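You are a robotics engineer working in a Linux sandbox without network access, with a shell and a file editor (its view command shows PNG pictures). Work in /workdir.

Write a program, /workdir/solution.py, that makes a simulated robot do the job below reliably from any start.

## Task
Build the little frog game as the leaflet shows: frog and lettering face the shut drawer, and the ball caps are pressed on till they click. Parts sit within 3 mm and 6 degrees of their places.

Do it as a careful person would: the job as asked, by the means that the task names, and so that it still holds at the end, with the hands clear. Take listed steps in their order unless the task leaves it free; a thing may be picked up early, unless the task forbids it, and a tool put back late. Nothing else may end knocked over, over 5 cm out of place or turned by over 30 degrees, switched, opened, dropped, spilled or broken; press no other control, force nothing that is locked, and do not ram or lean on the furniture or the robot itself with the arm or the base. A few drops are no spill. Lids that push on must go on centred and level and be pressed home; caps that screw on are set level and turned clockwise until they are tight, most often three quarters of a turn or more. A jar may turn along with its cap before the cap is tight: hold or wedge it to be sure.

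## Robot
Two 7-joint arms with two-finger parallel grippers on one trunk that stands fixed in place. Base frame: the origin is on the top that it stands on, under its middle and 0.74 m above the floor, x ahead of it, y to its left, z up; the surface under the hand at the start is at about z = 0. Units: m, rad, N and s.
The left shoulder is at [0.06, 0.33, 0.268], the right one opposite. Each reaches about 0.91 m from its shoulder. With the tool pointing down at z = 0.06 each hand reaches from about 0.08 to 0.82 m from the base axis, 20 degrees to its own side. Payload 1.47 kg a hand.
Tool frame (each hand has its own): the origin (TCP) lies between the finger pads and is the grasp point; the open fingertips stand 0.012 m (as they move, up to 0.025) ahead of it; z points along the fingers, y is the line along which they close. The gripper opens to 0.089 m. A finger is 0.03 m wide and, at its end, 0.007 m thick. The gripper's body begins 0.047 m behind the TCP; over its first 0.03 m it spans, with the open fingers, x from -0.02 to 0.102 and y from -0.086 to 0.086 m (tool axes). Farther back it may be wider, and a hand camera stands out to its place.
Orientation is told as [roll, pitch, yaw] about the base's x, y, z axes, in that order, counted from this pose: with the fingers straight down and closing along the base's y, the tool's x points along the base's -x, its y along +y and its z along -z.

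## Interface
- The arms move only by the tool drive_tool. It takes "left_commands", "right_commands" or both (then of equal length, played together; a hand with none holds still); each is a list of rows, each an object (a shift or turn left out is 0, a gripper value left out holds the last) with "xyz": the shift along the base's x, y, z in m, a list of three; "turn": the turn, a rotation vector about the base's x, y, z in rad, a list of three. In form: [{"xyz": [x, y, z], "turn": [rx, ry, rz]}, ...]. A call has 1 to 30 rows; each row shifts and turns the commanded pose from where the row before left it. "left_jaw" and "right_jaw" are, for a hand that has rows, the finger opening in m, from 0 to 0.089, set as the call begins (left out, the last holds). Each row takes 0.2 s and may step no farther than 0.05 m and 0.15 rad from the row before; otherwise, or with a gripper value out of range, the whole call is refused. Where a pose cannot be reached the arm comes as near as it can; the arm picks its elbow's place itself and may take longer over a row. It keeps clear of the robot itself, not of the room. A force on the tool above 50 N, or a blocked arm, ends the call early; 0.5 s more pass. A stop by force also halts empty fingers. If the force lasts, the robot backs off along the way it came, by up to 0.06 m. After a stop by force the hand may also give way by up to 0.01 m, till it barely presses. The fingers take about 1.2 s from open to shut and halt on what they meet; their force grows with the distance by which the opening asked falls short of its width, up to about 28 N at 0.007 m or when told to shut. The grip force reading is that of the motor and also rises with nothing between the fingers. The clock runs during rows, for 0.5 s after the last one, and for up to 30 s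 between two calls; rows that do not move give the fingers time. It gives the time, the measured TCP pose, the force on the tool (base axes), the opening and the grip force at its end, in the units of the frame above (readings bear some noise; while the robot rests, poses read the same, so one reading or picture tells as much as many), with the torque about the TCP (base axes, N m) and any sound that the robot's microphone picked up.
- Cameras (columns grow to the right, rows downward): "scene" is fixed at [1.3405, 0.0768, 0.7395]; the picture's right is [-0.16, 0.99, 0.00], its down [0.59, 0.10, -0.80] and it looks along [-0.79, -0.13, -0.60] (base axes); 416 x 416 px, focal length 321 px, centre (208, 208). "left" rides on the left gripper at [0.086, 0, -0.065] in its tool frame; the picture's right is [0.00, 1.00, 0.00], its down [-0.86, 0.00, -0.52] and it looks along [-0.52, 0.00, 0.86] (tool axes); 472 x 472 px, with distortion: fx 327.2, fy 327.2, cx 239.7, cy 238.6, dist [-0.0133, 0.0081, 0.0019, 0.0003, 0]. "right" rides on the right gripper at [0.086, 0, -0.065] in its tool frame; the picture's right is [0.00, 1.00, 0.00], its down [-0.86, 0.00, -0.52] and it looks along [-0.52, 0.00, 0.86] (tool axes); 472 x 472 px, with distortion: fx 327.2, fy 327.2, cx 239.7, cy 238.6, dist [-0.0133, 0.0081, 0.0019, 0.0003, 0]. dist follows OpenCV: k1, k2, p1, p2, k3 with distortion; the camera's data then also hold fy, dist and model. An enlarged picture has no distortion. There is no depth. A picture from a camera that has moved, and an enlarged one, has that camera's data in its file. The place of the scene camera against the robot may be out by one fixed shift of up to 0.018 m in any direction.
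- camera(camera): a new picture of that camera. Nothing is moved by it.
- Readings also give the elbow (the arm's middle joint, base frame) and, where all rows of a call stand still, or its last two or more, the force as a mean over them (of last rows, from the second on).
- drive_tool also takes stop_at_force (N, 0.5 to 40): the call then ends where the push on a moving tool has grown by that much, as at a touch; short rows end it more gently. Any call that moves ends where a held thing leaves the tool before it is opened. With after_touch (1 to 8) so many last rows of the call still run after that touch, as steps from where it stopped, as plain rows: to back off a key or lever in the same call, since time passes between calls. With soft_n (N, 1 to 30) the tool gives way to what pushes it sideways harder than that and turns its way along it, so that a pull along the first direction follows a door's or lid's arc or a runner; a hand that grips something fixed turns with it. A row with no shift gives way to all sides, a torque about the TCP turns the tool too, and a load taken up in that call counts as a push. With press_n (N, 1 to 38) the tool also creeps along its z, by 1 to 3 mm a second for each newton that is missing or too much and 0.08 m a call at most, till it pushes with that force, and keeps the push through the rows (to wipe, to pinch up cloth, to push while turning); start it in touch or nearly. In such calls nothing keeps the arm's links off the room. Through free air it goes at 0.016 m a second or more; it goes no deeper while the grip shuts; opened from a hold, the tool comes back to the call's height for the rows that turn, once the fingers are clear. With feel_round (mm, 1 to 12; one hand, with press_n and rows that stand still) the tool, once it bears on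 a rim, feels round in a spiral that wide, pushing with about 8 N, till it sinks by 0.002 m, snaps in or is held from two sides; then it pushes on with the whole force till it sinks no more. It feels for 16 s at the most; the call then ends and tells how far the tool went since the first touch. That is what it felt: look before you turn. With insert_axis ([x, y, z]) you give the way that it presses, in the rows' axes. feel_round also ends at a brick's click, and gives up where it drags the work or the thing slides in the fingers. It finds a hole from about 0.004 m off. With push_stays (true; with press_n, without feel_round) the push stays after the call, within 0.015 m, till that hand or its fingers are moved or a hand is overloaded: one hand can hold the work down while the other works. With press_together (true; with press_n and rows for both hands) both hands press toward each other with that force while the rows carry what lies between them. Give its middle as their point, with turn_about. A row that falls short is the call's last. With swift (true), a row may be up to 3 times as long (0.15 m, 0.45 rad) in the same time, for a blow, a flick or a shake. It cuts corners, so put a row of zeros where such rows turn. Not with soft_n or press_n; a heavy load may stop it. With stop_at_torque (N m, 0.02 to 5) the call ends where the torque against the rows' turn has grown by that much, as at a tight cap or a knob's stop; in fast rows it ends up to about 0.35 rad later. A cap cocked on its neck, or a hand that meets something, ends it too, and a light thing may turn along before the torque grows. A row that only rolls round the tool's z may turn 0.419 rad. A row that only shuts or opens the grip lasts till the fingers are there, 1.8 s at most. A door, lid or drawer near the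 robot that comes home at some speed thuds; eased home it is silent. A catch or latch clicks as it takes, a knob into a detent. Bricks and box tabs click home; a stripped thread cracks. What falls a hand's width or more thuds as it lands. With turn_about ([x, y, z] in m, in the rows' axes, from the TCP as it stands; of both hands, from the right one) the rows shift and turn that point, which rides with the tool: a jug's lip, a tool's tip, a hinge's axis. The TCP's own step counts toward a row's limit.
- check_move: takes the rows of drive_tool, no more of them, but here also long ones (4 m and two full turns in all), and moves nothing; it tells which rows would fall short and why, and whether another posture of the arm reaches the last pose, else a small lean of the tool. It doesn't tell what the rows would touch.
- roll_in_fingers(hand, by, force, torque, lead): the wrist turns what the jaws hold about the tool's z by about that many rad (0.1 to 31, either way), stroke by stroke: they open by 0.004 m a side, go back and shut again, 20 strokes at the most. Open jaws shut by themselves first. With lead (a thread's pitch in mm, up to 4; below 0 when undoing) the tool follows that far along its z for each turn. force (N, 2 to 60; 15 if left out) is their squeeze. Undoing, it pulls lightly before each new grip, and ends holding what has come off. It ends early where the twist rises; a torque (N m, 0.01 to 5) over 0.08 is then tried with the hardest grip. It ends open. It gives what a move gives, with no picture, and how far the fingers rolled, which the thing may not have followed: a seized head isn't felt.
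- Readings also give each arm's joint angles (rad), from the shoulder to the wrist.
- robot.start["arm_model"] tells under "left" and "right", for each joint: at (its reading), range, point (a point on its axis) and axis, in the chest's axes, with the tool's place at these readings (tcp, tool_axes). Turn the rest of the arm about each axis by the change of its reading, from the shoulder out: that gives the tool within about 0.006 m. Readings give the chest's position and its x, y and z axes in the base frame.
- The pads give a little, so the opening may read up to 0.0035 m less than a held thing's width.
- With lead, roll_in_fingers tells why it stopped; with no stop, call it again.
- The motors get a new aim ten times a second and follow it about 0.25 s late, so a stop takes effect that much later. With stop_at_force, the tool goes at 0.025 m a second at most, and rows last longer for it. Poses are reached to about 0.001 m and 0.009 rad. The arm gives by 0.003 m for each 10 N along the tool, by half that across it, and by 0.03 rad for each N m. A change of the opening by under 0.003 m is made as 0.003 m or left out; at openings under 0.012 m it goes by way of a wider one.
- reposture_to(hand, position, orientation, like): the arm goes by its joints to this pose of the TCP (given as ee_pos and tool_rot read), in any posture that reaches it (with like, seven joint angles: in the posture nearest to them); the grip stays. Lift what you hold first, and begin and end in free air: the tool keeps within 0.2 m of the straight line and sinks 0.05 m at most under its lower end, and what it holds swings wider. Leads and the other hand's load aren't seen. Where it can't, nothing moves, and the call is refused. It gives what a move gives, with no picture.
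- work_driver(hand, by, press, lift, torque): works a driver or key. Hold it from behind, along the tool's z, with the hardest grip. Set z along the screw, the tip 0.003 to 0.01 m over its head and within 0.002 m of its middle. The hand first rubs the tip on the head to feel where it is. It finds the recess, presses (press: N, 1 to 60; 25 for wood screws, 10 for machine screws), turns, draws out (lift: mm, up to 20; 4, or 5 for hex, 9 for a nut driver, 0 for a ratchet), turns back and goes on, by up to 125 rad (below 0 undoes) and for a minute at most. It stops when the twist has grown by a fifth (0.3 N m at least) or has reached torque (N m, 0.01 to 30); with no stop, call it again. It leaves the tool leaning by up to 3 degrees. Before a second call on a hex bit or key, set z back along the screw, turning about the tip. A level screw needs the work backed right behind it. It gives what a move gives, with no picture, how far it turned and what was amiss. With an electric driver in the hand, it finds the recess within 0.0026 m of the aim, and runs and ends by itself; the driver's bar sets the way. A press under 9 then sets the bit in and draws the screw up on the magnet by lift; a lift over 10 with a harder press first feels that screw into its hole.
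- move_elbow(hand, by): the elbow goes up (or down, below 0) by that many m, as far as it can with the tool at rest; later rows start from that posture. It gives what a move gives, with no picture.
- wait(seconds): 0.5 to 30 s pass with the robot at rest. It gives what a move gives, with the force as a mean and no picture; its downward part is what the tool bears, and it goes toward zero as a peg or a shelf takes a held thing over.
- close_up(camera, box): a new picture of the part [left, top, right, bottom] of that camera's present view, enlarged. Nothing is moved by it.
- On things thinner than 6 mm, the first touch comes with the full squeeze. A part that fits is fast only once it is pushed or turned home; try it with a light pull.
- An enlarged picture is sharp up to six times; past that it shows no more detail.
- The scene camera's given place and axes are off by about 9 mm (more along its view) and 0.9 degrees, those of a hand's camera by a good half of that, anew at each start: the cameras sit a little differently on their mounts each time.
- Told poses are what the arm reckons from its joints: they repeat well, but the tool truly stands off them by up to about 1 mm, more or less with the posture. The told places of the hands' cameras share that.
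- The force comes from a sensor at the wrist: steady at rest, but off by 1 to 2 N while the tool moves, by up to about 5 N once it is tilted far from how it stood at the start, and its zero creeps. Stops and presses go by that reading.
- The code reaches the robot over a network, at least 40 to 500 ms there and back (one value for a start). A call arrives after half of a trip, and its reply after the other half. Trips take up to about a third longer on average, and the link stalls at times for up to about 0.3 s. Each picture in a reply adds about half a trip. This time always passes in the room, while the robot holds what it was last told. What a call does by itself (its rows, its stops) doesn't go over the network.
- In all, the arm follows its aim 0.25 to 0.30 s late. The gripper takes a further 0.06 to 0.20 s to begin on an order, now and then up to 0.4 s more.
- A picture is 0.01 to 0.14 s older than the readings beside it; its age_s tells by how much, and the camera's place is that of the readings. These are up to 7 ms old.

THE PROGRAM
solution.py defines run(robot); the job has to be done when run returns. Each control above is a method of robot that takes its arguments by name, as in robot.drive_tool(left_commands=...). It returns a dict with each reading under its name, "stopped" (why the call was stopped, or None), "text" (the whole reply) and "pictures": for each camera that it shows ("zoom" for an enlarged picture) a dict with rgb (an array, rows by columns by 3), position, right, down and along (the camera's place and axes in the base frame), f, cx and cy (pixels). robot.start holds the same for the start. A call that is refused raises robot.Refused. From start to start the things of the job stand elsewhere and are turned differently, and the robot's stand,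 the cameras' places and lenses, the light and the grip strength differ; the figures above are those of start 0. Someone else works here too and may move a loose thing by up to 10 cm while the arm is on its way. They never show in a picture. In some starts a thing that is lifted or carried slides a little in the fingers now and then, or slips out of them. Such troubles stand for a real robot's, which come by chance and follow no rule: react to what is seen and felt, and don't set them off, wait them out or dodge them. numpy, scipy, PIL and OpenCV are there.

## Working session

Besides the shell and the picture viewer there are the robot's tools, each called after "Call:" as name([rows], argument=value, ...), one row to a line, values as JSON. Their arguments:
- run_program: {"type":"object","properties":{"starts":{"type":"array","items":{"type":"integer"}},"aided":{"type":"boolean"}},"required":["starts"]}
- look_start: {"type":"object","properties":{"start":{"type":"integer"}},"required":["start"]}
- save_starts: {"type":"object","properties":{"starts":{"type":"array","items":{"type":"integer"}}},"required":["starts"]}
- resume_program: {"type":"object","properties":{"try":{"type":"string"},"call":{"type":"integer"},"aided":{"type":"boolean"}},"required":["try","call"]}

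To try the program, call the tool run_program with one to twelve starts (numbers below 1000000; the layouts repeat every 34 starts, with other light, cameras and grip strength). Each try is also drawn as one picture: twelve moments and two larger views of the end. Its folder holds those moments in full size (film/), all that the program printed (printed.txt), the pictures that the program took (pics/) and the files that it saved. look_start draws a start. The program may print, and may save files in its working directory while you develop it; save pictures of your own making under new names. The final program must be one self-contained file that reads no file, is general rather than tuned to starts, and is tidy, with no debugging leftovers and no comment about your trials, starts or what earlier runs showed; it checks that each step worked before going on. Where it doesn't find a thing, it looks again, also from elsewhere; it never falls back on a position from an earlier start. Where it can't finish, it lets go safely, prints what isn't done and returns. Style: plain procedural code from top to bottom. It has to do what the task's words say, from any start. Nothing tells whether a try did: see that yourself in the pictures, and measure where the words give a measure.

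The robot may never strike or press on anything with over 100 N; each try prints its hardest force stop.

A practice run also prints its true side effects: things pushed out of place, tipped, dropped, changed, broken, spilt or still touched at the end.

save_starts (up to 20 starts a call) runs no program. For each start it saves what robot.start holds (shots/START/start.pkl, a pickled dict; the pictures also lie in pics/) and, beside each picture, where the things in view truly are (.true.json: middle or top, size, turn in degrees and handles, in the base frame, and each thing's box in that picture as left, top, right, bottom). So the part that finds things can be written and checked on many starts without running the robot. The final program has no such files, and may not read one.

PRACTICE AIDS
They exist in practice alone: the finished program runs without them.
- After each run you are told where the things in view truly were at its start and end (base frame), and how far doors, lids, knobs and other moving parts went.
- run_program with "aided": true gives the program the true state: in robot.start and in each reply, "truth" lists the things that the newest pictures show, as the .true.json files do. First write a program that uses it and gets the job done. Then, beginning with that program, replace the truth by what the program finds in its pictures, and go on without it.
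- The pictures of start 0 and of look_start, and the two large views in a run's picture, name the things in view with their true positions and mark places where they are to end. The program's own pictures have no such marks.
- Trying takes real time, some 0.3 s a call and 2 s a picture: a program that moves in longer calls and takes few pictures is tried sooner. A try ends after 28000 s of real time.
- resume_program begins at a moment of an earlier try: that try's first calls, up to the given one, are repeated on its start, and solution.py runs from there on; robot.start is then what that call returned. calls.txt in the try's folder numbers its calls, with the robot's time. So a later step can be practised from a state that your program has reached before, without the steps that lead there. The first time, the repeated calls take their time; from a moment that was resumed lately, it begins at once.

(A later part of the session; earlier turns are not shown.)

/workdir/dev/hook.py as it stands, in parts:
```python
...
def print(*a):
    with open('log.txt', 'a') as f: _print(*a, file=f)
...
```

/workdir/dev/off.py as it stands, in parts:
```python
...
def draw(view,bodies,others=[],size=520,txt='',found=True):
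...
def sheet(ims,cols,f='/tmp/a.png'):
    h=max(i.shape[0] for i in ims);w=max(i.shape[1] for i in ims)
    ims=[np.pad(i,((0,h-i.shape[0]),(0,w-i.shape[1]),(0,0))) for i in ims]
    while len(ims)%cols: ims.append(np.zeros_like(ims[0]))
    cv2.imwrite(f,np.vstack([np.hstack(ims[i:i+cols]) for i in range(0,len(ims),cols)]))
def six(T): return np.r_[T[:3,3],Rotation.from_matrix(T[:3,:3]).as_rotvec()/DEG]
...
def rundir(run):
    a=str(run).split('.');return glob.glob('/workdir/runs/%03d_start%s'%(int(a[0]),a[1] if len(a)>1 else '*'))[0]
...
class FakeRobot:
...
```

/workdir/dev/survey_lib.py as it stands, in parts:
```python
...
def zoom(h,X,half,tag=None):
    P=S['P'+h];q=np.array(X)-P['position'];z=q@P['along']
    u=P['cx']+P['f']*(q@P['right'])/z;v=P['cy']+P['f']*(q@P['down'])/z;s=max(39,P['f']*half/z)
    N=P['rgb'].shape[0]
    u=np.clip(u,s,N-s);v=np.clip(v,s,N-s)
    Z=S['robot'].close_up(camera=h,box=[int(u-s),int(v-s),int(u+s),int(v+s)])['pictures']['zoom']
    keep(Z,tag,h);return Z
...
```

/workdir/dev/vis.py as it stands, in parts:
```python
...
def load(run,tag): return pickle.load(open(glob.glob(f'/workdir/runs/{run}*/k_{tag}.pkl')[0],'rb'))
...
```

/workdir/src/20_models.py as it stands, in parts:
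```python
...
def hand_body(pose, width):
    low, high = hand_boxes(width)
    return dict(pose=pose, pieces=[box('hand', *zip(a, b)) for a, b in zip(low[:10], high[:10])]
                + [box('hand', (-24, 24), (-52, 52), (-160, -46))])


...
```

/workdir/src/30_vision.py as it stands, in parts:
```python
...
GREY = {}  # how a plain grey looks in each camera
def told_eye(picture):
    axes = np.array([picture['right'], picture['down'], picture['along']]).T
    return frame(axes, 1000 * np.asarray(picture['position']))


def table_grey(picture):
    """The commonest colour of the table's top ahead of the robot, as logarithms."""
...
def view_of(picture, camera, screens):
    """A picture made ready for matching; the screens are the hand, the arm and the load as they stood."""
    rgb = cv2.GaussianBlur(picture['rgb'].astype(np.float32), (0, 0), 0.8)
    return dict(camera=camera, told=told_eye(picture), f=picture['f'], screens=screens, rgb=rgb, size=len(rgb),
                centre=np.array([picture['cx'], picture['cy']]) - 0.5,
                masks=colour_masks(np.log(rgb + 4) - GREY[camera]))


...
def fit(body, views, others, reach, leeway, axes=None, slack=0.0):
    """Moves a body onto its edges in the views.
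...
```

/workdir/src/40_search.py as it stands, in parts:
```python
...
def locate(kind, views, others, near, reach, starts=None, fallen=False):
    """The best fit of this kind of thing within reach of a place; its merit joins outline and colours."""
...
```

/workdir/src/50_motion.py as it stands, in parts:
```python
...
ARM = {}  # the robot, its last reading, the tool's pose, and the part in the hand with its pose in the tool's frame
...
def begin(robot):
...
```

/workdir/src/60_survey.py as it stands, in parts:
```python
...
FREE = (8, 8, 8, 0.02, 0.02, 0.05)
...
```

View /workdir/runs/053_start525/film.png

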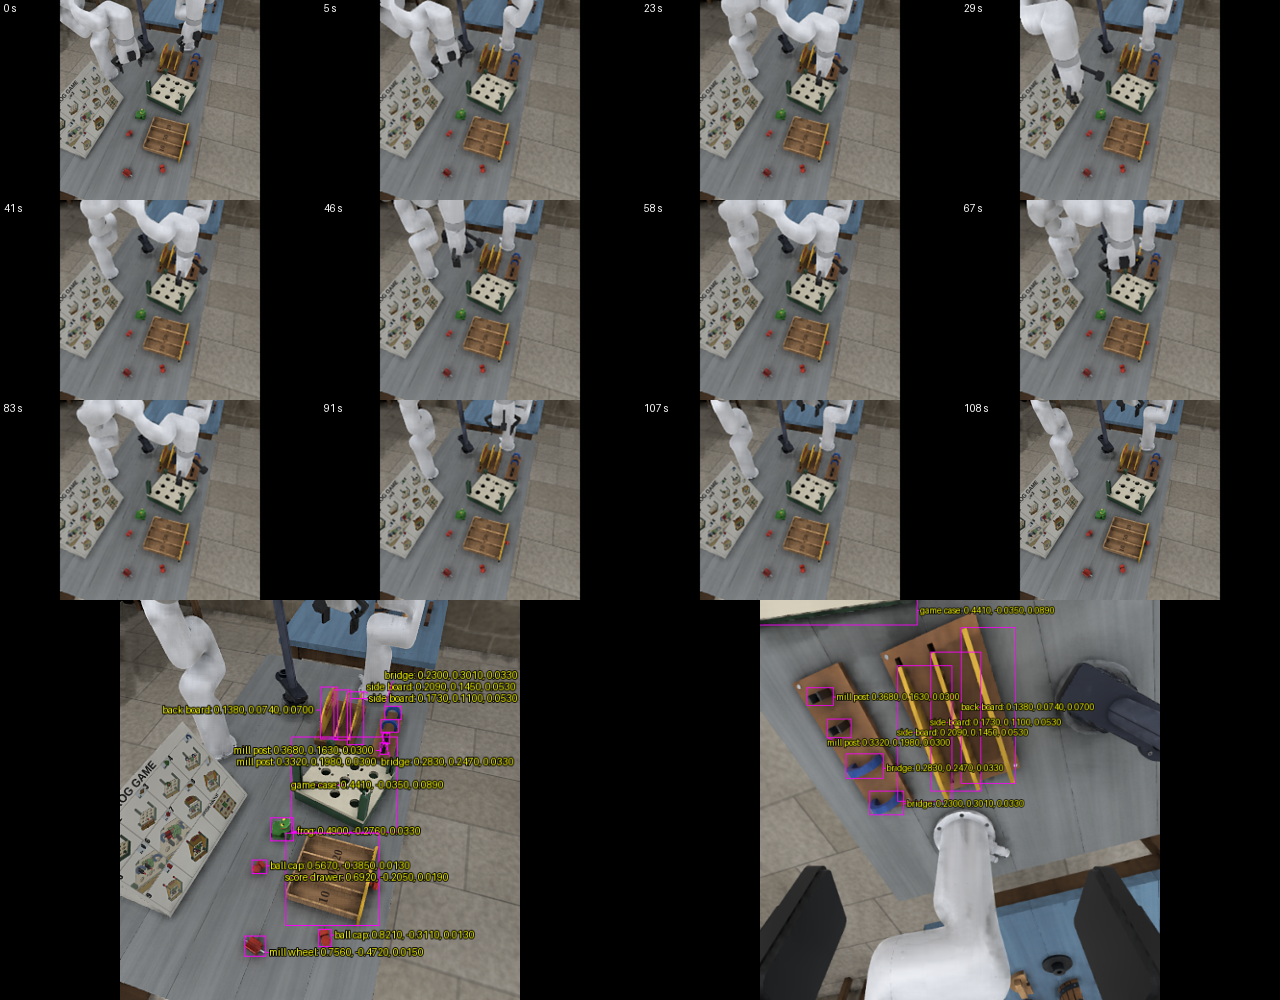

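```bash
cd /workdir && cat runs/053_start525/calls.txt | cut -c1-150 | head -70; cat runs/053_start525/pics/010_zoom.json; cat dev/off.py; cat src/30_vision.py
```

```text
1 3.6 s reposture_to
2 5.4 s reposture_to
3 7.1 s reposture_to
4 7.3 s close_up
5 7.7 s close_up
6 15.2 s drive_tool
7 18.1 s drive_tool
8 18.3 s close_up
9 23.2 s drive_tool
10 23.4 s close_up
11 25.1 s drive_tool
12 25.3 s close_up
13 28.9 s drive_tool
14 29.0 s close_up
15 29.3 s close_up
16 35.8 s drive_tool
17 36.0 s close_up
18 40.9 s drive_tool
19 41.0 s close_up
20 43.0 s drive_tool
21 43.2 s close_up
22 45.9 s drive_tool
23 46.1 s close_up
24 46.4 s close_up
25 52.5 s drive_tool
26 52.8 s close_up
27 57.6 s drive_tool
28 57.8 s close_up
29 59.5 s drive_tool
30 60.6 s move_elbow
31 60.8 s close_up
32 66.5 s drive_tool
33 67.6 s move_elbow
34 67.8 s close_up
35 68.1 s close_up
36 75.7 s drive_tool
37 78.2 s drive_tool
38 78.4 s close_up
39 83.3 s drive_tool
40 84.4 s move_elbow
41 84.6 s close_up
42 86.3 s drive_tool
43 87.8 s move_elbow
44 87.9 s close_up
45 91.2 s drive_tool
46 91.4 s close_up
47 91.7 s close_up
48 95.2 s drive_tool
49 95.4 s close_up
50 100.4 s drive_tool
51 100.6 s close_up
52 102.3 s drive_tool
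53 102.5 s close_up
54 107.5 s drive_tool
{"position": [0.4647, -0.1976, 0.3445], "right": [-0.9936, -0.1129, -0.0021], "down": [-0.0975, 0.8485, 0.5201], "along": [-0.0568, 0.517, -0.8541], "f": 324.7, "cx": 239.8, "cy": 239.7, "age_s": 0.03}"""offline helpers: exec src into this namespace"""
import glob,pickle,sys,time,json
for _f in sorted(glob.glob('/workdir/src/[0-9]*.py')): exec(compile(open(_f).read(),_f,'exec'))
np.set_printoptions(precision=2,suppress=True,linewidth=170)
def kload(run,tag):
    P=pickle.load(open(glob.glob(f'/workdir/runs/{run}*/k_{tag}.pkl')[0],'rb'));h=P['hand'];r=P['reading']
    hh=h if h!='scene' else 'right'
    T=frame(Rotation.from_euler('xyz',r[hh+'_tool_rot']).as_matrix()@np.diag([-1.,1,-1]),1000*np.array(r[hh+'_ee_pos']))
    if h not in GREY: GREY[h]=table_grey(pickle.load(open('/workdir/shots/0/start.pkl','rb'))['pictures'][h]);MOUNT.setdefault(h,np.eye(4))
    return view_of(P,h,hand_body(T,r[hh+'_width']*1000))
def draw(view,bodies,others=[],size=520,txt='',found=True):
    k=size/view['size'];im=cv2.resize((255*(view['rgb'][:,:,::-1]/255)**.75).astype(np.uint8),(size,size),interpolation=cv2.INTER_CUBIC)
    for b in bodies:
        p,n,c=outline(dict(view,screens=[s for s in view['screens'] if 'kind' not in s]),b,[o for o in others+bodies if o is not b])
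        for q in (project(view,carry(b['pose'],p))+.5)*k-.5: cv2.circle(im,tuple((q*16).astype(int)),20,(255,0,255),-1,cv2.LINE_AA,4)
        for m in b.get('matches',[]):
            if m['view'] is view and found:
                for q in (m['pixels']+.5)*k-.5: cv2.circle(im,tuple((q*16).astype(int)),12,(255,255,0),-1,cv2.LINE_AA,4)
    cv2.putText(im,txt,(4,14),0,.5,(0,255,255),1);return im
def sheet(ims,cols,f='/tmp/a.png'):
    h=max(i.shape[0] for i in ims);w=max(i.shape[1] for i in ims)
    ims=[np.pad(i,((0,h-i.shape[0]),(0,w-i.shape[1]),(0,0))) for i in ims]
    while len(ims)%cols: ims.append(np.zeros_like(ims[0]))
    cv2.imwrite(f,np.vstack([np.hstack(ims[i:i+cols]) for i in range(0,len(ims),cols)]))
def six(T): return np.r_[T[:3,3],Rotation.from_matrix(T[:3,:3]).as_rotvec()/DEG]
def ortho(view,T,lim,px=520,grid=5):
    """view re-projected on the x-y plane of T"""
    a0,a1,b0,b1=lim;s=max(a1-a0,b1-b0)/px
    A,B=np.meshgrid(np.arange(a0,a1,s),np.arange(b1,b0,-s))
    im=sample(view['rgb'],project(view,carry(T,np.dstack([A,B,0*A]))))[:,:,::-1]
    im=(255*(im/255.)**.6).astype(np.uint8).copy();o=im.copy()
    for k in np.arange(np.ceil(a0/grid)*grid,a1,grid):
        x=int(round((k-a0)/s));cv2.line(o,(x,0),(x,9999),(255,255,0),1);[cv2.putText(i,'%g'%k,(x+2,12),0,0.38,(255,0,255),1) for i in(im,o)]
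    for k in np.arange(np.ceil(b0/grid)*grid,b1,grid):
        y=int(round((b1-k)/s));cv2.line(o,(0,y),(9999,y),(255,255,0),1);[cv2.putText(i,'%g'%k,(2,y-2),0,0.38,(255,0,255),1) for i in(im,o)]
    return cv2.addWeighted(im,0.75,o,0.25,0)
XZ=spin(PI/2*X_AXIS); YZ=spin(PI/2*Z_AXIS)@XZ
def rundir(run):
    a=str(run).split('.');return glob.glob('/workdir/runs/%03d_start%s'%(int(a[0]),a[1] if len(a)>1 else '*'))[0]
def startof(run): return int(rundir(run).split('start')[1])
class FakeRobot:
    def __init__(s,n): s.start=pickle.load(open(f'/workdir/shots/{n}/start.pkl','rb'))
KIND={'game case':'case','score drawer':'drawer','frog':'frog','ball cap':'cap','mill wheel':'wheel','mill post':'post','bridge':'bridge','back board':'back','side board':'side','leaflet':'leaflet'}
def true_body(t):
    k=KIND[t['name']];c=1000*np.array(t['centre']);T=flat(c[0],c[1],t['yaw']*DEG,c[2])
    if k=='leaflet': return body_of(k,flat(c[0],c[1],t['yaw']*DEG)@shift(0,-96.5,0))
    if k=='cap' and t['tilt']>45: T=T@spin(PI/2*Y_AXIS)
    co=corners_of(body_of(k,np.eye(4)));m=(co.min(0)+co.max(0))/2
    if k=='case': m[2]=88.5
    return body_of(k,T@shift(*-m))
def truth_of(n):
    return [true_body(t) for t in json.load(open(f'/workdir/shots/{n%34}/pics/000_scene.true.json'))['things']]
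def vload(run,n,state=False):
    d=pickle.load(open(rundir(run)+f'/v_{n:03d}.pkl','rb'));v=d['view'];v['rgb']=v['rgb'].astype(np.float32)
    GREY.update(d['grey'])
    if state:
        MOUNT.update(d['mount']);WORLD.clear();WORLD.update({k:body_of(*b) if type(b) is tuple else dict(b,pieces=PIECES[b['kind']]) for k,b in d['world'].items()});ARM.update(held=d['held'],hold=d['hold'],tool=d['tool'],width=d['width'])
    v['masks']=colour_masks(np.log(v['rgb']+4)-GREY[v['camera']]);v['screens']=[hand_body(d['tool'],d['width'])];v['d']=d
    if v['camera']=='scene' and 'joints' in d:
        if 'start' not in ARM: ARM['start']=FakeRobot(0).start
        v['screens'].append(arm_body(forward([d['joints']])[2][0],d['tool']))
    if d['held']: v['screens'].append(body_of(d['held'].split()[0],d['tool']@d['hold']))
    return v
def sload(run,tag):
    s=pickle.load(open(rundir(run)+f'/s_{tag}.pkl','rb'))
    ARM.update(s['arm']);MOUNT.update(s['mount']);GREY.update(s['grey']);WORLD.clear();WORLD.update({k:dict(b,pieces=PIECES[b['kind']]) for k,b in s['world'].items()});return s['more']
def nviews(run): return len(glob.glob(rundir(run)+'/v_*.pkl'))
SYM={'cap':360,'wheel':180,'post':180,'bridge':180}
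def errs(tr):
    o=[]
    for k,b in WORLD.items():
        c=[t for t in tr if t['kind']==b['kind']]
        if not c: continue
        t=min(c,key=lambda t:norm(extent(t)[0]-extent(b)[0]));d=norm(extent(t)[0]-extent(b)[0])
        ax=2 if b['kind']=='cap' else 0
        a=(np.arctan2(*b['pose'][1::-1,ax])-np.arctan2(*t['pose'][1::-1,ax]))/DEG;m=SYM.get(b['kind'],360);a=(a+m/2)%m-m/2
        o.append('%s %.0f/%.0f'%(k,d,a)+('(%.2f)'%b['merit'] if 'merit' in b else '')+(' !!!' if d>8 or abs(a)>12 else ''))
    return '  '.join(o)+' missing %s'%[p for p in PARTS if p not in WORLD]
def world_from_truth(n):
    begin(FakeRobot(n))
    for b in truth_of(n):
        k=b['kind'];name=k if k in('case','leaflet') else new_name(k)
        if k=='cap': b['pose']=b['pose']@spin(PI*Z_AXIS) if b['pose'][2,0]<0 else b['pose']
        if k in('cap','wheel','frog','drawer'): b['pose'][2,3]-=corners_of(b)[:,2].min()
        WORLD[name]=b
    WORLD['board rack']=body_of('board rack',WORLD['back']['pose']@inv(SLOTS['board rack'][0][1]))
    WORLD['peg rack']=body_of('peg rack',WORLD['post 1']['pose']@inv(SLOTS['peg rack'][0][1]))


# ---------------------------------------------------------------- seeing

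MOUNT = {'right': np.eye(4), 'scene': np.eye(4)}  # where each camera truly is, seen from its told place
GREY = {}  # how a plain grey looks in each camera


def told_eye(picture):
    axes = np.array([picture['right'], picture['down'], picture['along']]).T
    return frame(axes, 1000 * np.asarray(picture['position']))


def table_grey(picture):
    """The commonest colour of the table's top ahead of the robot, as logarithms."""
    seen = carry(inv(told_eye(picture)), level_grid((450, -200, 0), 300, 8).reshape(-1, 3))
    pixels = ([picture['cx'], picture['cy']] + picture['f'] * seen[:, :2] / seen[:, 2:]).astype(int)
    pixels = pixels[(seen[:, 2] > 0) & (pixels.min(1) >= 0) & (pixels.max(1) < len(picture['rgb']))]
    logs = np.log(picture['rgb'][pixels[:, 1], pixels[:, 0]] + 4.0)
    tint = logs - logs.mean(1, keepdims=True)
    near = np.ones(len(logs), bool)
    for _ in range(5):
        distance = norm(tint - np.median(tint[near], 0), axis=1)
        near = distance < max(0.1, np.quantile(distance, 0.2))
    return np.median(tint[near], 0) + np.median(logs[near])


def colour_masks(logs):
    """For each colour of the models, how much each pixel looks like it, from 0 to 1."""
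    warm, lemon, light = logs[..., 0] - logs[..., 1], logs[..., 1] - logs[..., 2], logs.max(2)
    masks = dict(red=ramp(warm - 0.6 * np.maximum(lemon, 0), 0.27, 0.5),
                 yellow=ramp(lemon - abs(warm - 0.2), 0.42, 0.66),
                 frog=ramp(np.minimum(-1.4 * warm, lemon), 0.26, 0.44),
                 blue=ramp(-lemon, 0.25, 0.45))
    plain = 1 - np.max(list(masks.values()), 0)
    masks['wood'] = plain * ramp(np.minimum(warm, lemon), 0.07, 0.19)
    masks['green'] = plain * ramp(np.minimum(-warm, lemon + 0.15), 0.08, 0.2)
    plain = plain - masks['wood'] - masks['green']
    masks['hole'] = ramp(-light, -0.55, 0.55)
    masks['cream'] = plain * ramp(light, -0.3, 0.5)
    masks['grey'] = (1 - masks['green']) * np.minimum(1, plain + masks['wood'] * 0.5)
    masks['black'] = masks['grey'] * ramp(-light, 0.15, 0.75)
    return {colour: mask.astype(np.float32) for colour, mask in masks.items()}


def view_of(picture, camera, screens):
    """A picture made ready for matching; the screens are the hand, the arm and the load as they stood."""
    rgb = cv2.GaussianBlur(picture['rgb'].astype(np.float32), (0, 0), 0.8)
    return dict(camera=camera, told=told_eye(picture), f=picture['f'], screens=screens, rgb=rgb, size=len(rgb),
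                centre=np.array([picture['cx'], picture['cy']]) - 0.5,
                masks=colour_masks(np.log(rgb + 4) - GREY[camera]))


def eye_of(view):
    return view['told'] @ MOUNT[view['camera']]


def project(view, points, eye=None):
    seen = carry(inv(eye_of(view) if eye is None else eye), points)
    return view['centre'] + view['f'] * seen[..., :2] / np.maximum(seen[..., 2:], 1)


def rays(view, pixels):
    eye = eye_of(view)
    return eye[:3, 3], unit(np.c_[(pixels - view['centre']) / view['f'], np.ones(len(pixels))] @ eye[:3, :3].T)


def first_hits(origin, directions, bodies):
    """For each ray, how far it goes and the number of the piece that it meets (-1 for none)."""
    reach, which = np.full(len(directions), np.inf), np.full(len(directions), -1)
    number = 0
    for body in bodies:
        start, ways = carry(inv(body['pose']), origin), directions @ body['pose'][:3, :3]
        for piece in body['pieces']:
            offset = piece['middle'] - start
            near = np.flatnonzero(offset @ offset - np.maximum(ways @ offset, 0) ** 2 < piece['radius'] ** 2)
            if len(near):
                slopes = ways[near] @ piece['planes'][:, :3].T + 1e-12
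                steps = -(piece['planes'][:, :3] @ start + piece['planes'][:, 3]) / slopes
                enter = np.where(slopes < 0, steps, -np.inf).max(1)
                hit = (enter > 0) & (enter < np.where(slopes > 0, steps, np.inf).min(1)) & (enter < reach[near])
                reach[near[hit]], which[near[hit]] = enter[hit], number
            number += 1
    return reach, which


def colours_of(bodies):
    return np.array([piece['colour'] for body in bodies for piece in body['pieces']] + [''])


def rim_of(view, body, piece, spacing):
    """Points on the outline of one piece as the camera sees it, with their outward normals in the picture."""
    pixels = project(view, carry(body['pose'], piece['corners']))
    ring = cv2.convexHull(pixels.astype(np.float32), returnPoints=False)[:, 0]
    ring = np.r_[ring, ring[0]]
    sides = np.diff(pixels[ring], axis=0)
    lengths = norm(sides, axis=1)
    marks = np.r_[0, np.cumsum(np.maximum(lengths / spacing, np.clip(lengths / 3 - 1, 1e-9, 3)).clip(0, 100))]
    places = np.linspace(0, marks[-1], max(8, int(marks[-1])), endpoint=False) + marks[-1] / 997
    side = np.minimum(np.searchsorted(marks, places) - 1, len(sides) - 1)
    share = ((places - marks[side]) / np.diff(marks)[side])[:, None]
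    points = piece['corners'][ring[side]] * (1 - share) + piece['corners'][ring[side + 1]] * share
    return points, unit(sides[side, ::-1] * [1, -1])


def outline(view, body, others):
    """The points of a body that the view should show as a change of colour."""
    span = np.ptp(project(view, corners_of(body)), axis=0).max()
    spacing = np.clip(span / 45, 1.5, 9)
    eye = eye_of(view)
    parts = [(number, *rim_of(view, body, piece, spacing)) for number, piece in enumerate(body['pieces'])
             if piece['colour'] in view['masks'] and carry(inv(eye) @ body['pose'], piece['corners'])[:, 2].min() > 5]
    if not parts:
        return np.zeros((0, 3)), np.zeros((0, 2)), np.zeros(0, str)
    numbers = np.concatenate([np.full(len(points), number) for number, points, _ in parts])
    points, normals = (np.vstack([part[k] for part in parts]) for k in (1, 2))
    places = carry(body['pose'], points)
    pixels = project(view, places)
    bodies = [body] + view['screens'] + others
    colours = colours_of(bodies)
    inner = first_hits(*rays(view, pixels - 1.5 * normals), bodies)[1]
    reach, outer = first_hits(*rays(view, pixels + 2.5 * normals), bodies)
    own, beside = colours[numbers], colours[outer]
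    good = (inner == numbers) & (beside != own) & (pixels.min(1) > 4) & (pixels.max(1) < view['size'] - 5)
    good &= (reach > norm(places - eye[:3, 3], axis=1) - 12) | ((outer < len(body['pieces'])) & (outer >= 0))
    good &= ~((own == 'black') & np.isin(beside, ('hand', 'hole', 'green')))
    wall = ((project(view, places - 12 * Z_AXIS) - pixels) * normals).sum(1)
    good &= (own != 'hole') | (wall > 0) | (wall < -14)
    return points[good], normals[good], own[good]


def sample(image, pixels):
    pixels = pixels.astype(np.float32)
    return cv2.remap(image, pixels[..., 0], pixels[..., 1], cv2.INTER_LINEAR, borderMode=cv2.BORDER_REPLICATE)


def match_edges(view, body, others, reach):
    """Looks across the outline, up to reach mm to each side, for the edges that belong to it."""
    points, normals, colours = outline(view, body, others)
    if len(points) == 0:
        return None
    places = carry(body['pose'], points)
    pixels = project(view, places)
    grain = carry(inv(eye_of(view)), places)[:, 2] / view['f']
    half = int(np.clip(reach / np.median(grain), 2, 150)) + 3
    steps = np.arange(-half, half + 1.0)
    line = pixels[:, None] + steps[:, None] * normals[:, None]
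    rgb, mask = sample(view['rgb'], line), np.zeros(line.shape[:2])
    for colour in set(colours):
        mask[colours == colour] = sample(view['masks'][colour], line[colours == colour])
    slope = norm(rgb[:, 2:] - rgb[:, :-2], axis=2)[:, 1:-1]
    fall = np.maximum(mask[:, :-4] - mask[:, 4:], 0)
    merit = np.sqrt(slope) * fall * (1 - 0.5 * abs(steps[2:-2]) / half)
    rows, best = np.arange(len(points)), merit[:, 1:-1].argmax(1) + 1
    found = fall[rows, best] > 0.15
    best = np.clip(best + np.array([slope[rows, best + k] for k in (-1, 0, 1)]).argmax(0) - 1, 1, slope.shape[1] - 2)
    before, peak, after = (slope[rows, best + k] for k in (-1, 0, 1))
    offset = steps[2:-2][best] + np.clip(0.5 * (before - after) / np.minimum(before - 2 * peak + after, -1e-6), -1, 1)
    return dict(view=view, points=points[found], normals=normals[found], grain=grain[found], total=len(points),
                pixels=(pixels + offset[:, None] * normals)[found])


def misses(match, pose, eye=None):
    """How far, in mm, each found edge lies outside the outline of a body at this pose."""
    pixels = project(match['view'], carry(pose, match['points']), eye)
    return ((match['pixels'] - pixels) * match['normals']).sum(1) * match['grain']


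def robust_step(errors, slopes, scales, priors, values):
    """Least squares that plays down outliers, with every unknown drawn toward zero by its prior."""
    for widen in (4, 2, 1, 1, 1):
        weights = 1 / (1 + ((errors + slopes @ values) / (scales * widen)) ** 2) ** 2 / scales ** 2
        values = np.linalg.solve(slopes.T @ (slopes * weights[:, None]) + np.diag(1 / np.square(priors)),
                                 -slopes.T @ (errors * weights))
    return values


def fit(body, views, others, reach, leeway, axes=None, slack=0.0):
    """Moves a body onto its edges in the views.

    leeway tells how freely it may shift along and turn about each of the axes (those of the base if none
    are given), and slack how far each view as a whole may be off. The result carries the share of the
    outline that was found in place, as its score.
    """
    body = dict(body, score=0.0, matches=[])
    pivot = frame(np.eye(3) if axes is None else axes[:3, :3], extent(body)[0])
    start, six = inv(pivot) @ body['pose'], np.zeros(6)
    nudges = np.array([0.1] * 3 + [0.001] * 3)
    for band in np.geomspace(reach, 0.8, 3 + int(np.log2(reach))):
        matches = [match_edges(view, body, others, band) for view in views]
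        matches = [match for match in matches if match and len(match['points']) > 5]
        if not matches:
            return dict(body, matches=[])
        errors, slopes, scales = [], [], []
        for k, match in enumerate(matches):
            error = misses(match, body['pose'])
            slope = np.zeros((len(error), 6 + 3 * len(matches)))
            for i, nudge in enumerate(np.diag(nudges)):
                slope[:, i] = (misses(match, pivot @ twist(six + nudge) @ start) - error) / nudges[i]
            slope[:, 6 + 3 * k:9 + 3 * k] = np.c_[match['normals'], match['grain']]
            errors.append(error - slope[:, :6] @ six)
            slopes.append(slope)
            scales.append(np.maximum(match['grain'] * 1.2, band / 3))
        priors = np.r_[leeway, [slack + 1e-3, slack + 1e-3, 0.5] * len(matches)]
        errors, slopes, scales = np.concatenate(errors), np.vstack(slopes), np.concatenate(scales)
        now = np.r_[six, np.zeros(3 * len(matches))]
        values = robust_step(errors, slopes, scales, priors, now)
        six = values[:6]
        body['pose'] = pivot @ twist(six) @ start
    close = abs(errors + slopes @ values) < np.maximum(2 * scales, 0.6)
    return dict(body, matches=matches, score=close.sum() / (sum(match['total'] for match in matches) + 5))


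def best_fit(body, views, others, trials, axes=None, slack=0.0):
    """Fits with each (reach, leeway) in turn; a later, freer fit counts only where it is clearly better."""
    fits = [fit(body, views, others, reach, leeway, axes, slack) for reach, leeway in trials]
    return fits[np.argmax([found['score'] - 0.075 * rank for rank, found in enumerate(fits)])]
```

```bash
cd /workdir && python - <<'E'
from PIL import Image, ImageDraw
import glob
fs=sorted(glob.glob('runs/053_start525/pics/*zoom.png'))
W=256
im=Image.new('RGB',(W*6,W*4))
for i,f in enumerate(fs[:24]):
    a=Image.open(f).convert('RGB').resize((W,W)); ImageDraw.Draw(a).text((3,3),f[-12:-9],fill=(255,255,0))
    im.paste(a,(i%6*W,i//6*W))
im.save('/tmp/a.png')
E
```

```text
(no output)
```

View /tmp/a.png

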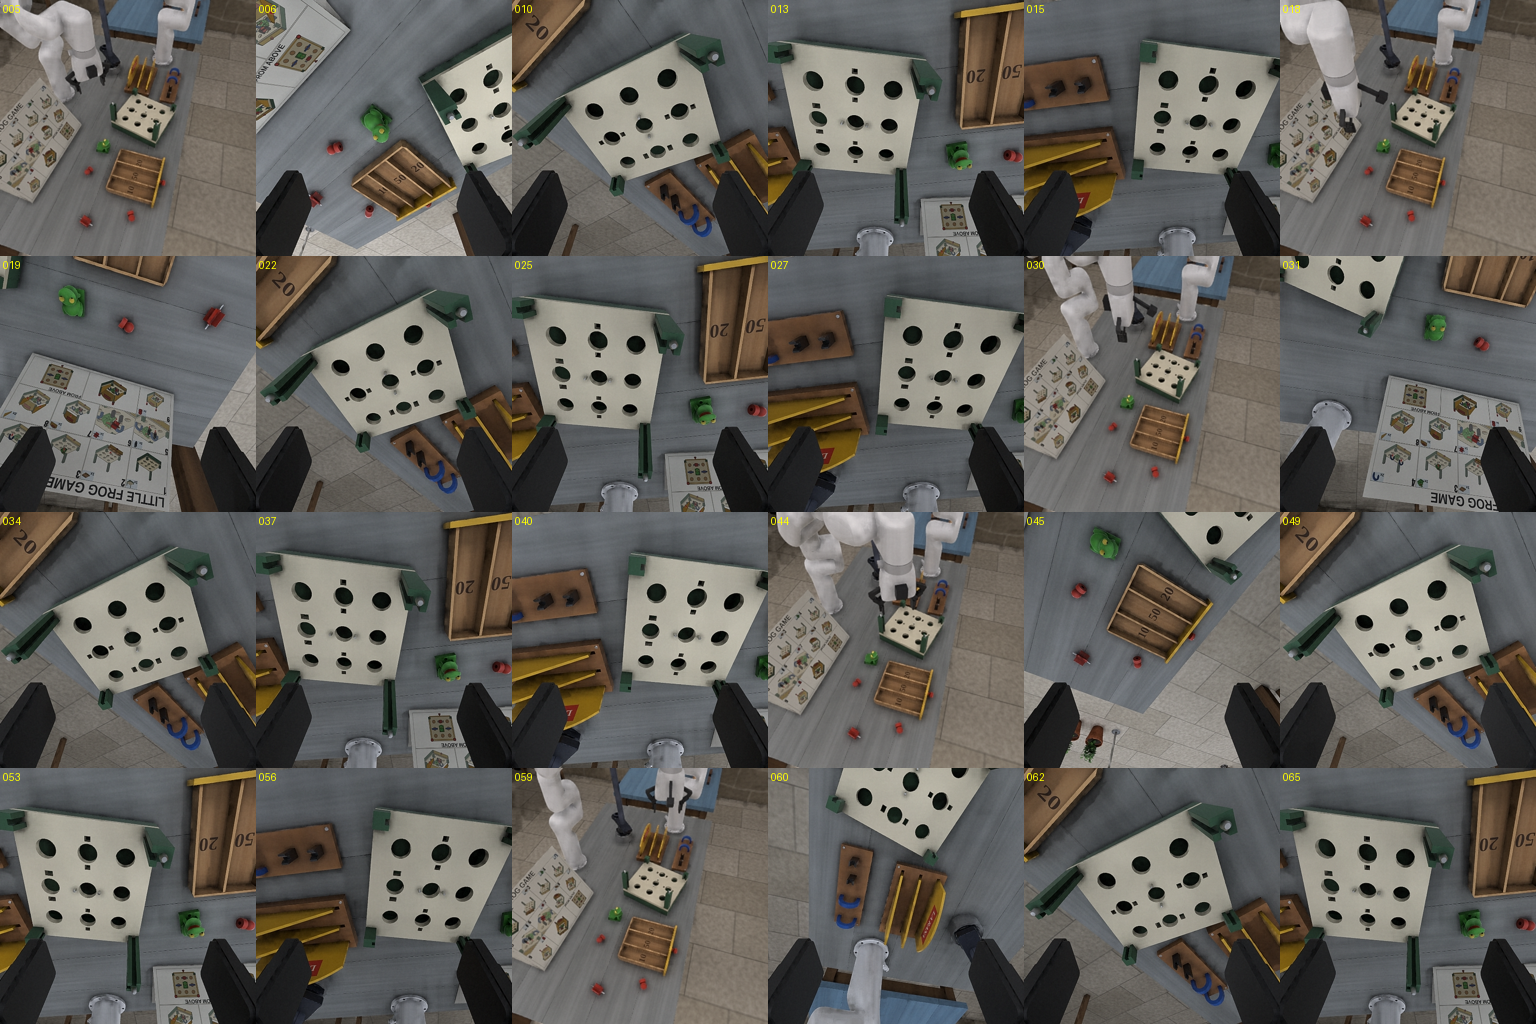

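```bash
cd /workdir && export OMP_NUM_THREADS=1 OPENBLAS_NUM_THREADS=1 && cat > dev/pics.py <<'E'
"""views from the pics of a clean run"""
exec(open('/workdir/dev/off.py').read())
def pic(run,name):
    d=json.load(open(rundir(run)+f'/pics/{name}.json'));d['rgb']=cv2.imread(rundir(run)+f'/pics/{name}.png')[:,:,::-1].copy();return d
def pbegin(run):
    r=FakeRobot(0);begin(r)
    for c in ('right','scene'): GREY[c]=table_grey(pic(run,'000_'+c))
def pview(run,n,cam='right',width=89):
    p=pic(run,'%03d_zoom'%n)
    return view_of(p,cam,[hand_body(told_eye(p)@inv(ARM['lens']),width)] if cam=='right' else [])
E
cat > /tmp/t.py <<'E'
exec(open('/workdir/dev/pics.py').read())
run='53.525';pbegin(run);print(GREY)
ims=[]
for ns in ((10,13,15),(22,25,27)):
    vs=[pview(run,n) for n in ns]
    case=locate('case',vs[:1],[],np.array([441,-35,0.]),160)
    print(six(case['pose']),case['merit'],case['score'])
    for v in vs:
        f=fit(case,[v],[],20,FREE);print(f['score'],six(f['pose']))
        ims.append(draw(v,[f],txt='%.2f'%f['score'],size=480))
sheet(ims,3)
E
timeout 300 python /tmp/t.py; cat src/40_search.py
```

```text
{'right': array([4.61, 4.65, 4.68]), 'scene': array([4.62, 4.61, 4.59])}
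[440.77 -34.25   0.11   0.02   0.    31.17] 0.6633180342089962 0.6443661971830986
0.7147887323943662 [441.47 -35.43   7.25   0.72   0.12  31.14]
0.7736625514403292 [442.9  -32.17   7.03  -0.28   0.21  31.15]
0.6214285714285714 [443.13 -32.02   7.42  -0.25   0.22  31.17]
[440.68 -34.07   0.12   0.02   0.    31.21] 0.6489010623672553 0.624561403508772
0.7102473498233216 [441.31 -35.51   7.12   0.72   0.13  31.13]
0.7868852459016393 [443.19 -32.09   6.94  -0.27   0.21  31.14]
0.6200716845878136 [443.15 -31.81   7.36  -0.26   0.22  31.18]


# ---------------------------------------------------------------- searching

WORKPLACE = (450.0, -150.0)
MARKS = {'case': 'green', 'drawer': 'wood', 'board rack': 'yellow', 'peg rack': 'blue', 'frog': 'frog', 'wheel': 'red', 'cap': 'red',
         'bridge': 'blue', 'post': 'black', 'back': 'yellow', 'side': 'yellow'}
UPS = {'cap': [X_AXIS, Z_AXIS], 'post': [X_AXIS, Y_AXIS], 'bridge': [Y_AXIS, -Y_AXIS]}  # what points up in a part at rest, if not its z
LATTICE = [unit(np.array(up, float)) for up in itertools.product((0, 1, -1), repeat=3) if any(up)]


def resting(kind, up):
    """The pose of a thing that rests on the table with that direction up and its middle over the origin."""
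    turn = frame(Rotation.align_vectors([Z_AXIS], [up])[0].as_matrix(), (0, 0, 0))
    corners = corners_of(body_of(kind, turn))
    return shift(*-(corners.min(0) + corners.max(0))[:2] / 2, 0 if kind == 'case' else -corners[:, 2].min()) @ turn


def tumbles(kind):
    """What may point up in a part that has fallen, less the directions that look the same."""
    if kind == 'cap':
        return [up for up in LATTICE if up[0] >= 0 and up[1] == 0]
    return [up for up in LATTICE if kind in ('frog', 'side') or tuple(up[:2]) >= (0, 0)]


def turned(poses, yaws=range(0, 360, 12)):
    """Each of the poses, turned about the upright by each of these degrees."""
    return [flat(0, 0, yaw * DEG) @ pose for pose in poses for yaw in yaws]


def centred(body):
    """The pose of a body moved till its middle is over the origin."""
    return shift(*-extent(body)[0][:2]) @ body['pose']


def footing(points, ground):
    """The height and the colour of what a thing would lie on at each of the points."""
    origin = np.array([*WORKPLACE, 1e6])
    ways = unit(points.reshape(-1, 3) * [1, 1, 0] - origin)
    reach, which = first_hits(origin, ways, ground)
    return np.maximum(0, origin[2] + reach * ways[:, 2]).reshape(points.shape[:-1]), colours_of(ground)[which]


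def rectified(view, grid, colours, others):
    """Where a view has a free sight of the points of a level grid, and its masks of the colours there."""
    eye = eye_of(view)
    pixels, ways = project(view, grid), (grid - eye[:3, 3]).reshape(-1, 3)
    bodies = others + view['screens']
    reach, which = first_hits(eye[:3, 3], unit(ways), bodies)
    alike = colours + ['paper'] + (['hole', 'green', 'steel'] if 'black' in colours else [])
    free = (reach > norm(ways, axis=1)) & ~np.isin(colours_of(bodies)[which], alike) & (ways @ eye[:3, 2] > 0)
    free = ndimage.binary_erosion(free.reshape(grid.shape[:2]), border_value=1) & (pixels.min(2) > 0) & (pixels.max(2) < view['size'] - 1)
    blur = max(0.3, 0.4 * norm(grid[0, 1] - grid[0, 0]) * view['f'] / norm(ways, axis=1).mean())
    masks = {colour: cv2.GaussianBlur(ramp(view['masks'][colour], 0.5, 0.85), (0, 0), blur) for colour in colours}
    return free.astype(np.float32), {colour: free * sample(mask, pixels) for colour, mask in masks.items()}


def out_of_shade(view, others):
    """The view with black counted by how much darker it is than the same surface nearby, so that a black part stands out in any light.

    On wood, which stays brown in the shade, grey counts as well.
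    """
    light, eye, bodies = np.log(view['rgb'].max(2) + 4), eye_of(view), others + view['screens']
    scaled = lambda image, size: cv2.resize(image, (size, size), interpolation=cv2.INTER_AREA if size < len(image) else cv2.INTER_LINEAR)
    span = view['size'] / view['f'] * eye[2, 3] / max(0.3, -eye[2, 2])
    fine, coarse = int(np.clip(span / 1.5, 60, 236)), int(np.clip(span / 5.5, 11, 200))
    pixels = (np.mgrid[:fine, :fine].reshape(2, -1)[::-1].T + 0.5) * view['size'] / fine - 0.5
    colours = colours_of(bodies)[first_hits(*rays(view, pixels), bodies)[1]].reshape(fine, fine)
    surfaces = np.unique(colours, return_inverse=True)[1].reshape(fine, fine)
    level = np.array(ndimage.median(scaled(light, fine), surfaces, np.arange(surfaces.max() + 1)))[surfaces]
    shade = cv2.GaussianBlur(ndimage.median_filter(scaled(scaled(light, fine) - level, coarse), 11), (0, 0), 1.5)
    darker = scaled(ndimage.minimum_filter(level, 3), len(light)) + scaled(shade, len(light)) - light
    darker += 0.3 * scaled(ndimage.minimum_filter(colours == 'wood', 3).astype(np.float32), len(light)) * (1 - view['masks']['wood'])
    sharpened = darker + 1.5 * (cv2.GaussianBlur(light, (0, 0), 4) - light).clip(-0.1, 0.1)
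    return dict(view, masks=dict(view['masks'], black=(view['masks']['grey'] * np.maximum(0, sharpened + 0.13) / 0.7).astype(np.float32)))


def slopes_of(image):
    """The gradient of an image as complex numbers. Its square tells the run of an edge, whichever side of it is the darker."""
    first, second = np.gradient(ndimage.gaussian_filter(image.astype(np.float32), 0.6))
    return first + 1j * second


def sharp_edges(view, grid, others):
    """The run of the sharp edges that a view shows on a level grid, less those of the known things. Shadows have none."""
    fine, origin = ndimage.zoom(grid, (5 - 4 / len(grid),) * 2 + (1,), order=1), eye_of(view)[:3, 3]
    which = first_hits(origin, unit(fine.reshape(-1, 3) - origin), others + view['screens'])[1].reshape(fine.shape[:2])
    unknown = ndimage.maximum_filter(which, 9) == ndimage.minimum_filter(which, 9)
    slopes = slopes_of(sample(np.log(view['rgb'].mean(2) + 4), project(view, fine))) * unknown
    runs = ndimage.gaussian_filter((slopes - ndimage.gaussian_filter(slopes, 3)) ** 2, 1.5) * unknown
    return ndimage.gaussian_filter(runs / (abs(runs) + 5e-5), 3)[::5, ::5]


def spots(kind, views, others, count, ground=(), least=0.004, near=None):
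    """The places on the table, or on the things of the ground, where the views best agree on the colour of this kind of thing.

    Given where it was last known, places count for less the farther they are from there.
    """
    middle, radius = extent(filled(kind, resting(kind, UPS.get(kind, [Z_AXIS])[0])))
    step = 5.0 if radius < 60 else 10.0
    grid = level_grid((*WORKPLACE, min(middle[2], 35)), 600, step)
    grid[..., 2] += footing(grid, ground)[0]
    seen, votes = np.full(grid.shape[:2], 0.4), np.zeros(grid.shape[:2])
    for view in [out_of_shade(view, others) for view in views] if kind == 'post' else views:
        free, masks = rectified(view, grid, [MARKS[kind]], others)
        weight = ramp(-unit(grid - eye_of(view)[:3, 3])[..., 2], 0.3, 0.7)
        seen, votes = seen + free * weight, votes + masks[MARKS[kind]] * weight
    share = ndimage.gaussian_filter((votes / seen) ** 2, 0.4 * radius / step)
    distance = norm(grid[..., :2] - ARM['shoulder'][:2], axis=2)
    share *= (distance > 130) & (distance < 900)
    peaks = np.argwhere((share == ndimage.maximum_filter(share, int(radius / step) | 1)) & (share > least))
    if near is not None:
        share /= 1 + (norm(grid[..., :2] - near[:2], axis=2) / 130) ** 2
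    return [grid[i, j] for i, j in sorted(peaks, key=lambda peak: -share[tuple(peak)])[:count]]


def correlate(image, shape):
    return cv2.matchTemplate(image.astype(np.float32), shape.astype(np.float32), cv2.TM_CCORR)


def guesses(kind, views, others, near, reach, starts):
    """Slides the thing's picture, in each of the starting poses, over the views; gives (overlap, pose), the best first.

    A post is as dark as the shadows, so its edges count for more than its colour.
    """
    model = filled(kind, starts[0])
    middle, radius = extent(model)
    middle, step = np.r_[near[:2], min(middle[2], corners_of(model)[:, 2].min() + DECK)], radius / 13
    colours = sorted(set(colours_of([model])) & set(views[0]['masks']))
    numbers = np.array([colours.index(colour) if colour in colours else -1 for colour in colours_of([model])])
    sights = []
    for view in views:
        origin = eye_of(view)[:3, 3]
        window = level_grid(middle, 1.15 * radius / max(0.5, unit(origin - middle)[2]), step)
        grid = level_grid(middle, (len(window) // 2 + int(reach / step) + 0.5) * step, step)
        free, masks = rectified(view, grid, colours, others)
        edges = sharp_edges(view, grid, others) * ndimage.maximum_filter(free, 5) if kind == 'post' else None
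        if free.mean() > 0.15:
            sights.append((origin, unit(window.reshape(-1, 3) - origin), len(window), free, masks, np.max(list(masks.values()), 0), edges))
    found = []
    for start in starts if sights else []:
        pose = shift(*middle[:2]) @ start
        common, total, along, length = 0, 1, 0, 1
        for origin, ways, size, free, masks, coloured, edges in sights:
            which = first_hits(origin, ways, [dict(model, pose=pose)])[1].reshape(size, size)
            common += sum(correlate(masks[colour], numbers[which] == k) for k, colour in enumerate(colours))
            total += correlate(0.1 + 0.9 * free, numbers[which] >= 0)
            total += correlate(coloured, ndimage.binary_dilation(which >= 0, iterations=3))
            if kind == 'post':
                rim = slopes_of(which >= 0) ** 2
                along += correlate(edges.real, rim.real) + correlate(edges.imag, rim.imag)
                length += correlate(0.4 + 0.6 * free, abs(rim))
        overlap = 0.8 * common / total + 1.1 * along / length if kind == 'post' else 2 * common / total
        cell = np.array(np.unravel_index(overlap.argmax(), overlap.shape))
        found.append((overlap.max(), shift(*(cell - len(overlap) // 2) * step) @ pose))
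    return sorted(found, key=lambda guess: -guess[0])


def clearest(views, others, middle, radius, count):
    """The views that show a place best."""
    def worth(view):
        sight = eye_of(view)[:3, 3] - middle
        free = rectified(view, level_grid(middle, radius, radius / 4), [], others)[0]
        return free.mean() ** 2 * view['f'] * sight[2] / (sight @ sight)
    worths = np.array([worth(view) for view in views])
    return [views[k] for k in np.argsort(-worths)[:count] if worths[k] >= 0.3 * worths.max()]


def on_table(reach):
    """The leeway of a thing that rests on the table."""
    return reach, reach, 0.2, 0.001, 0.001, 0.2


def clashes(body, others):
    """Whether a part at this pose would cut into the table or into one of the other things."""
    middle, radius = extent(body)
    points = np.vstack([np.zeros((0, 3))] + [carry(other['pose'], SKINS[other['kind']]) for other in others])
    points = points[norm(points - middle, axis=1) < radius]
    points = carry(inv(body['pose']), points[footing(points, others)[1] != 'hole'])
    inside = sum(((points @ piece['planes'][:, :3].T + piece['planes'][:, 3]).max(1) < -3.5).sum() for piece in body['pieces'])
    return inside > 2 or corners_of(body)[:, 2].min() < -4


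def locate(kind, views, others, near, reach, starts=None, fallen=False):
    """The best fit of this kind of thing within reach of a place; its merit joins outline and colours."""
    starts = starts or turned([resting(kind, up) for up in UPS.get(kind, [Z_AXIS])])
    model = filled(kind, starts[0])
    middle, radius = extent(model)
    band, views = max(4, radius / 7), clearest(views, others, np.r_[near[:2], middle[2]], radius, 3)
    views = [out_of_shade(view, others) for view in views] if kind == 'post' else views
    leeway, tries = ((8, 8, 8, 0.3, 0.3, 0.3), 12) if fallen else (on_table(band), 4)

    def fitted(pose, overlap, band):
        body = fit(dict(model, pose=pose), views, others, band, leeway, slack=0.3)
        shown = min(1, sum(match['total'] for match in body['matches']) / 160) if fallen else 1
        return dict(body, overlap=overlap, merit=(overlap + body['score'] * shown) / (4 if fallen and clashes(body, others) else 2))

    best, tried = dict(model, merit=0.0, score=0.0, overlap=0.0), []
    for overlap, pose in guesses(kind, views, others, near, reach, starts):
        if len(tried) == tries or overlap < 0.2 or overlap + 1 < 2 * best['merit']:
            break
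        if all(norm(turn_between(pose, other)) > 0.7 for other in tried):
            tried.append(pose)
            best = max(best, fitted(pose, overlap, band * (1 + fallen)), key=lambda each: each['merit'])
    for pose in turned([centred(best)], (-28, -14, 14, 28)) if fallen and tried and best['score'] < 0.85 else []:
        best = max(best, fitted(shift(*extent(best)[0][:2]) @ pose, best['overlap'], band), key=lambda each: each['merit'])
    return best
```

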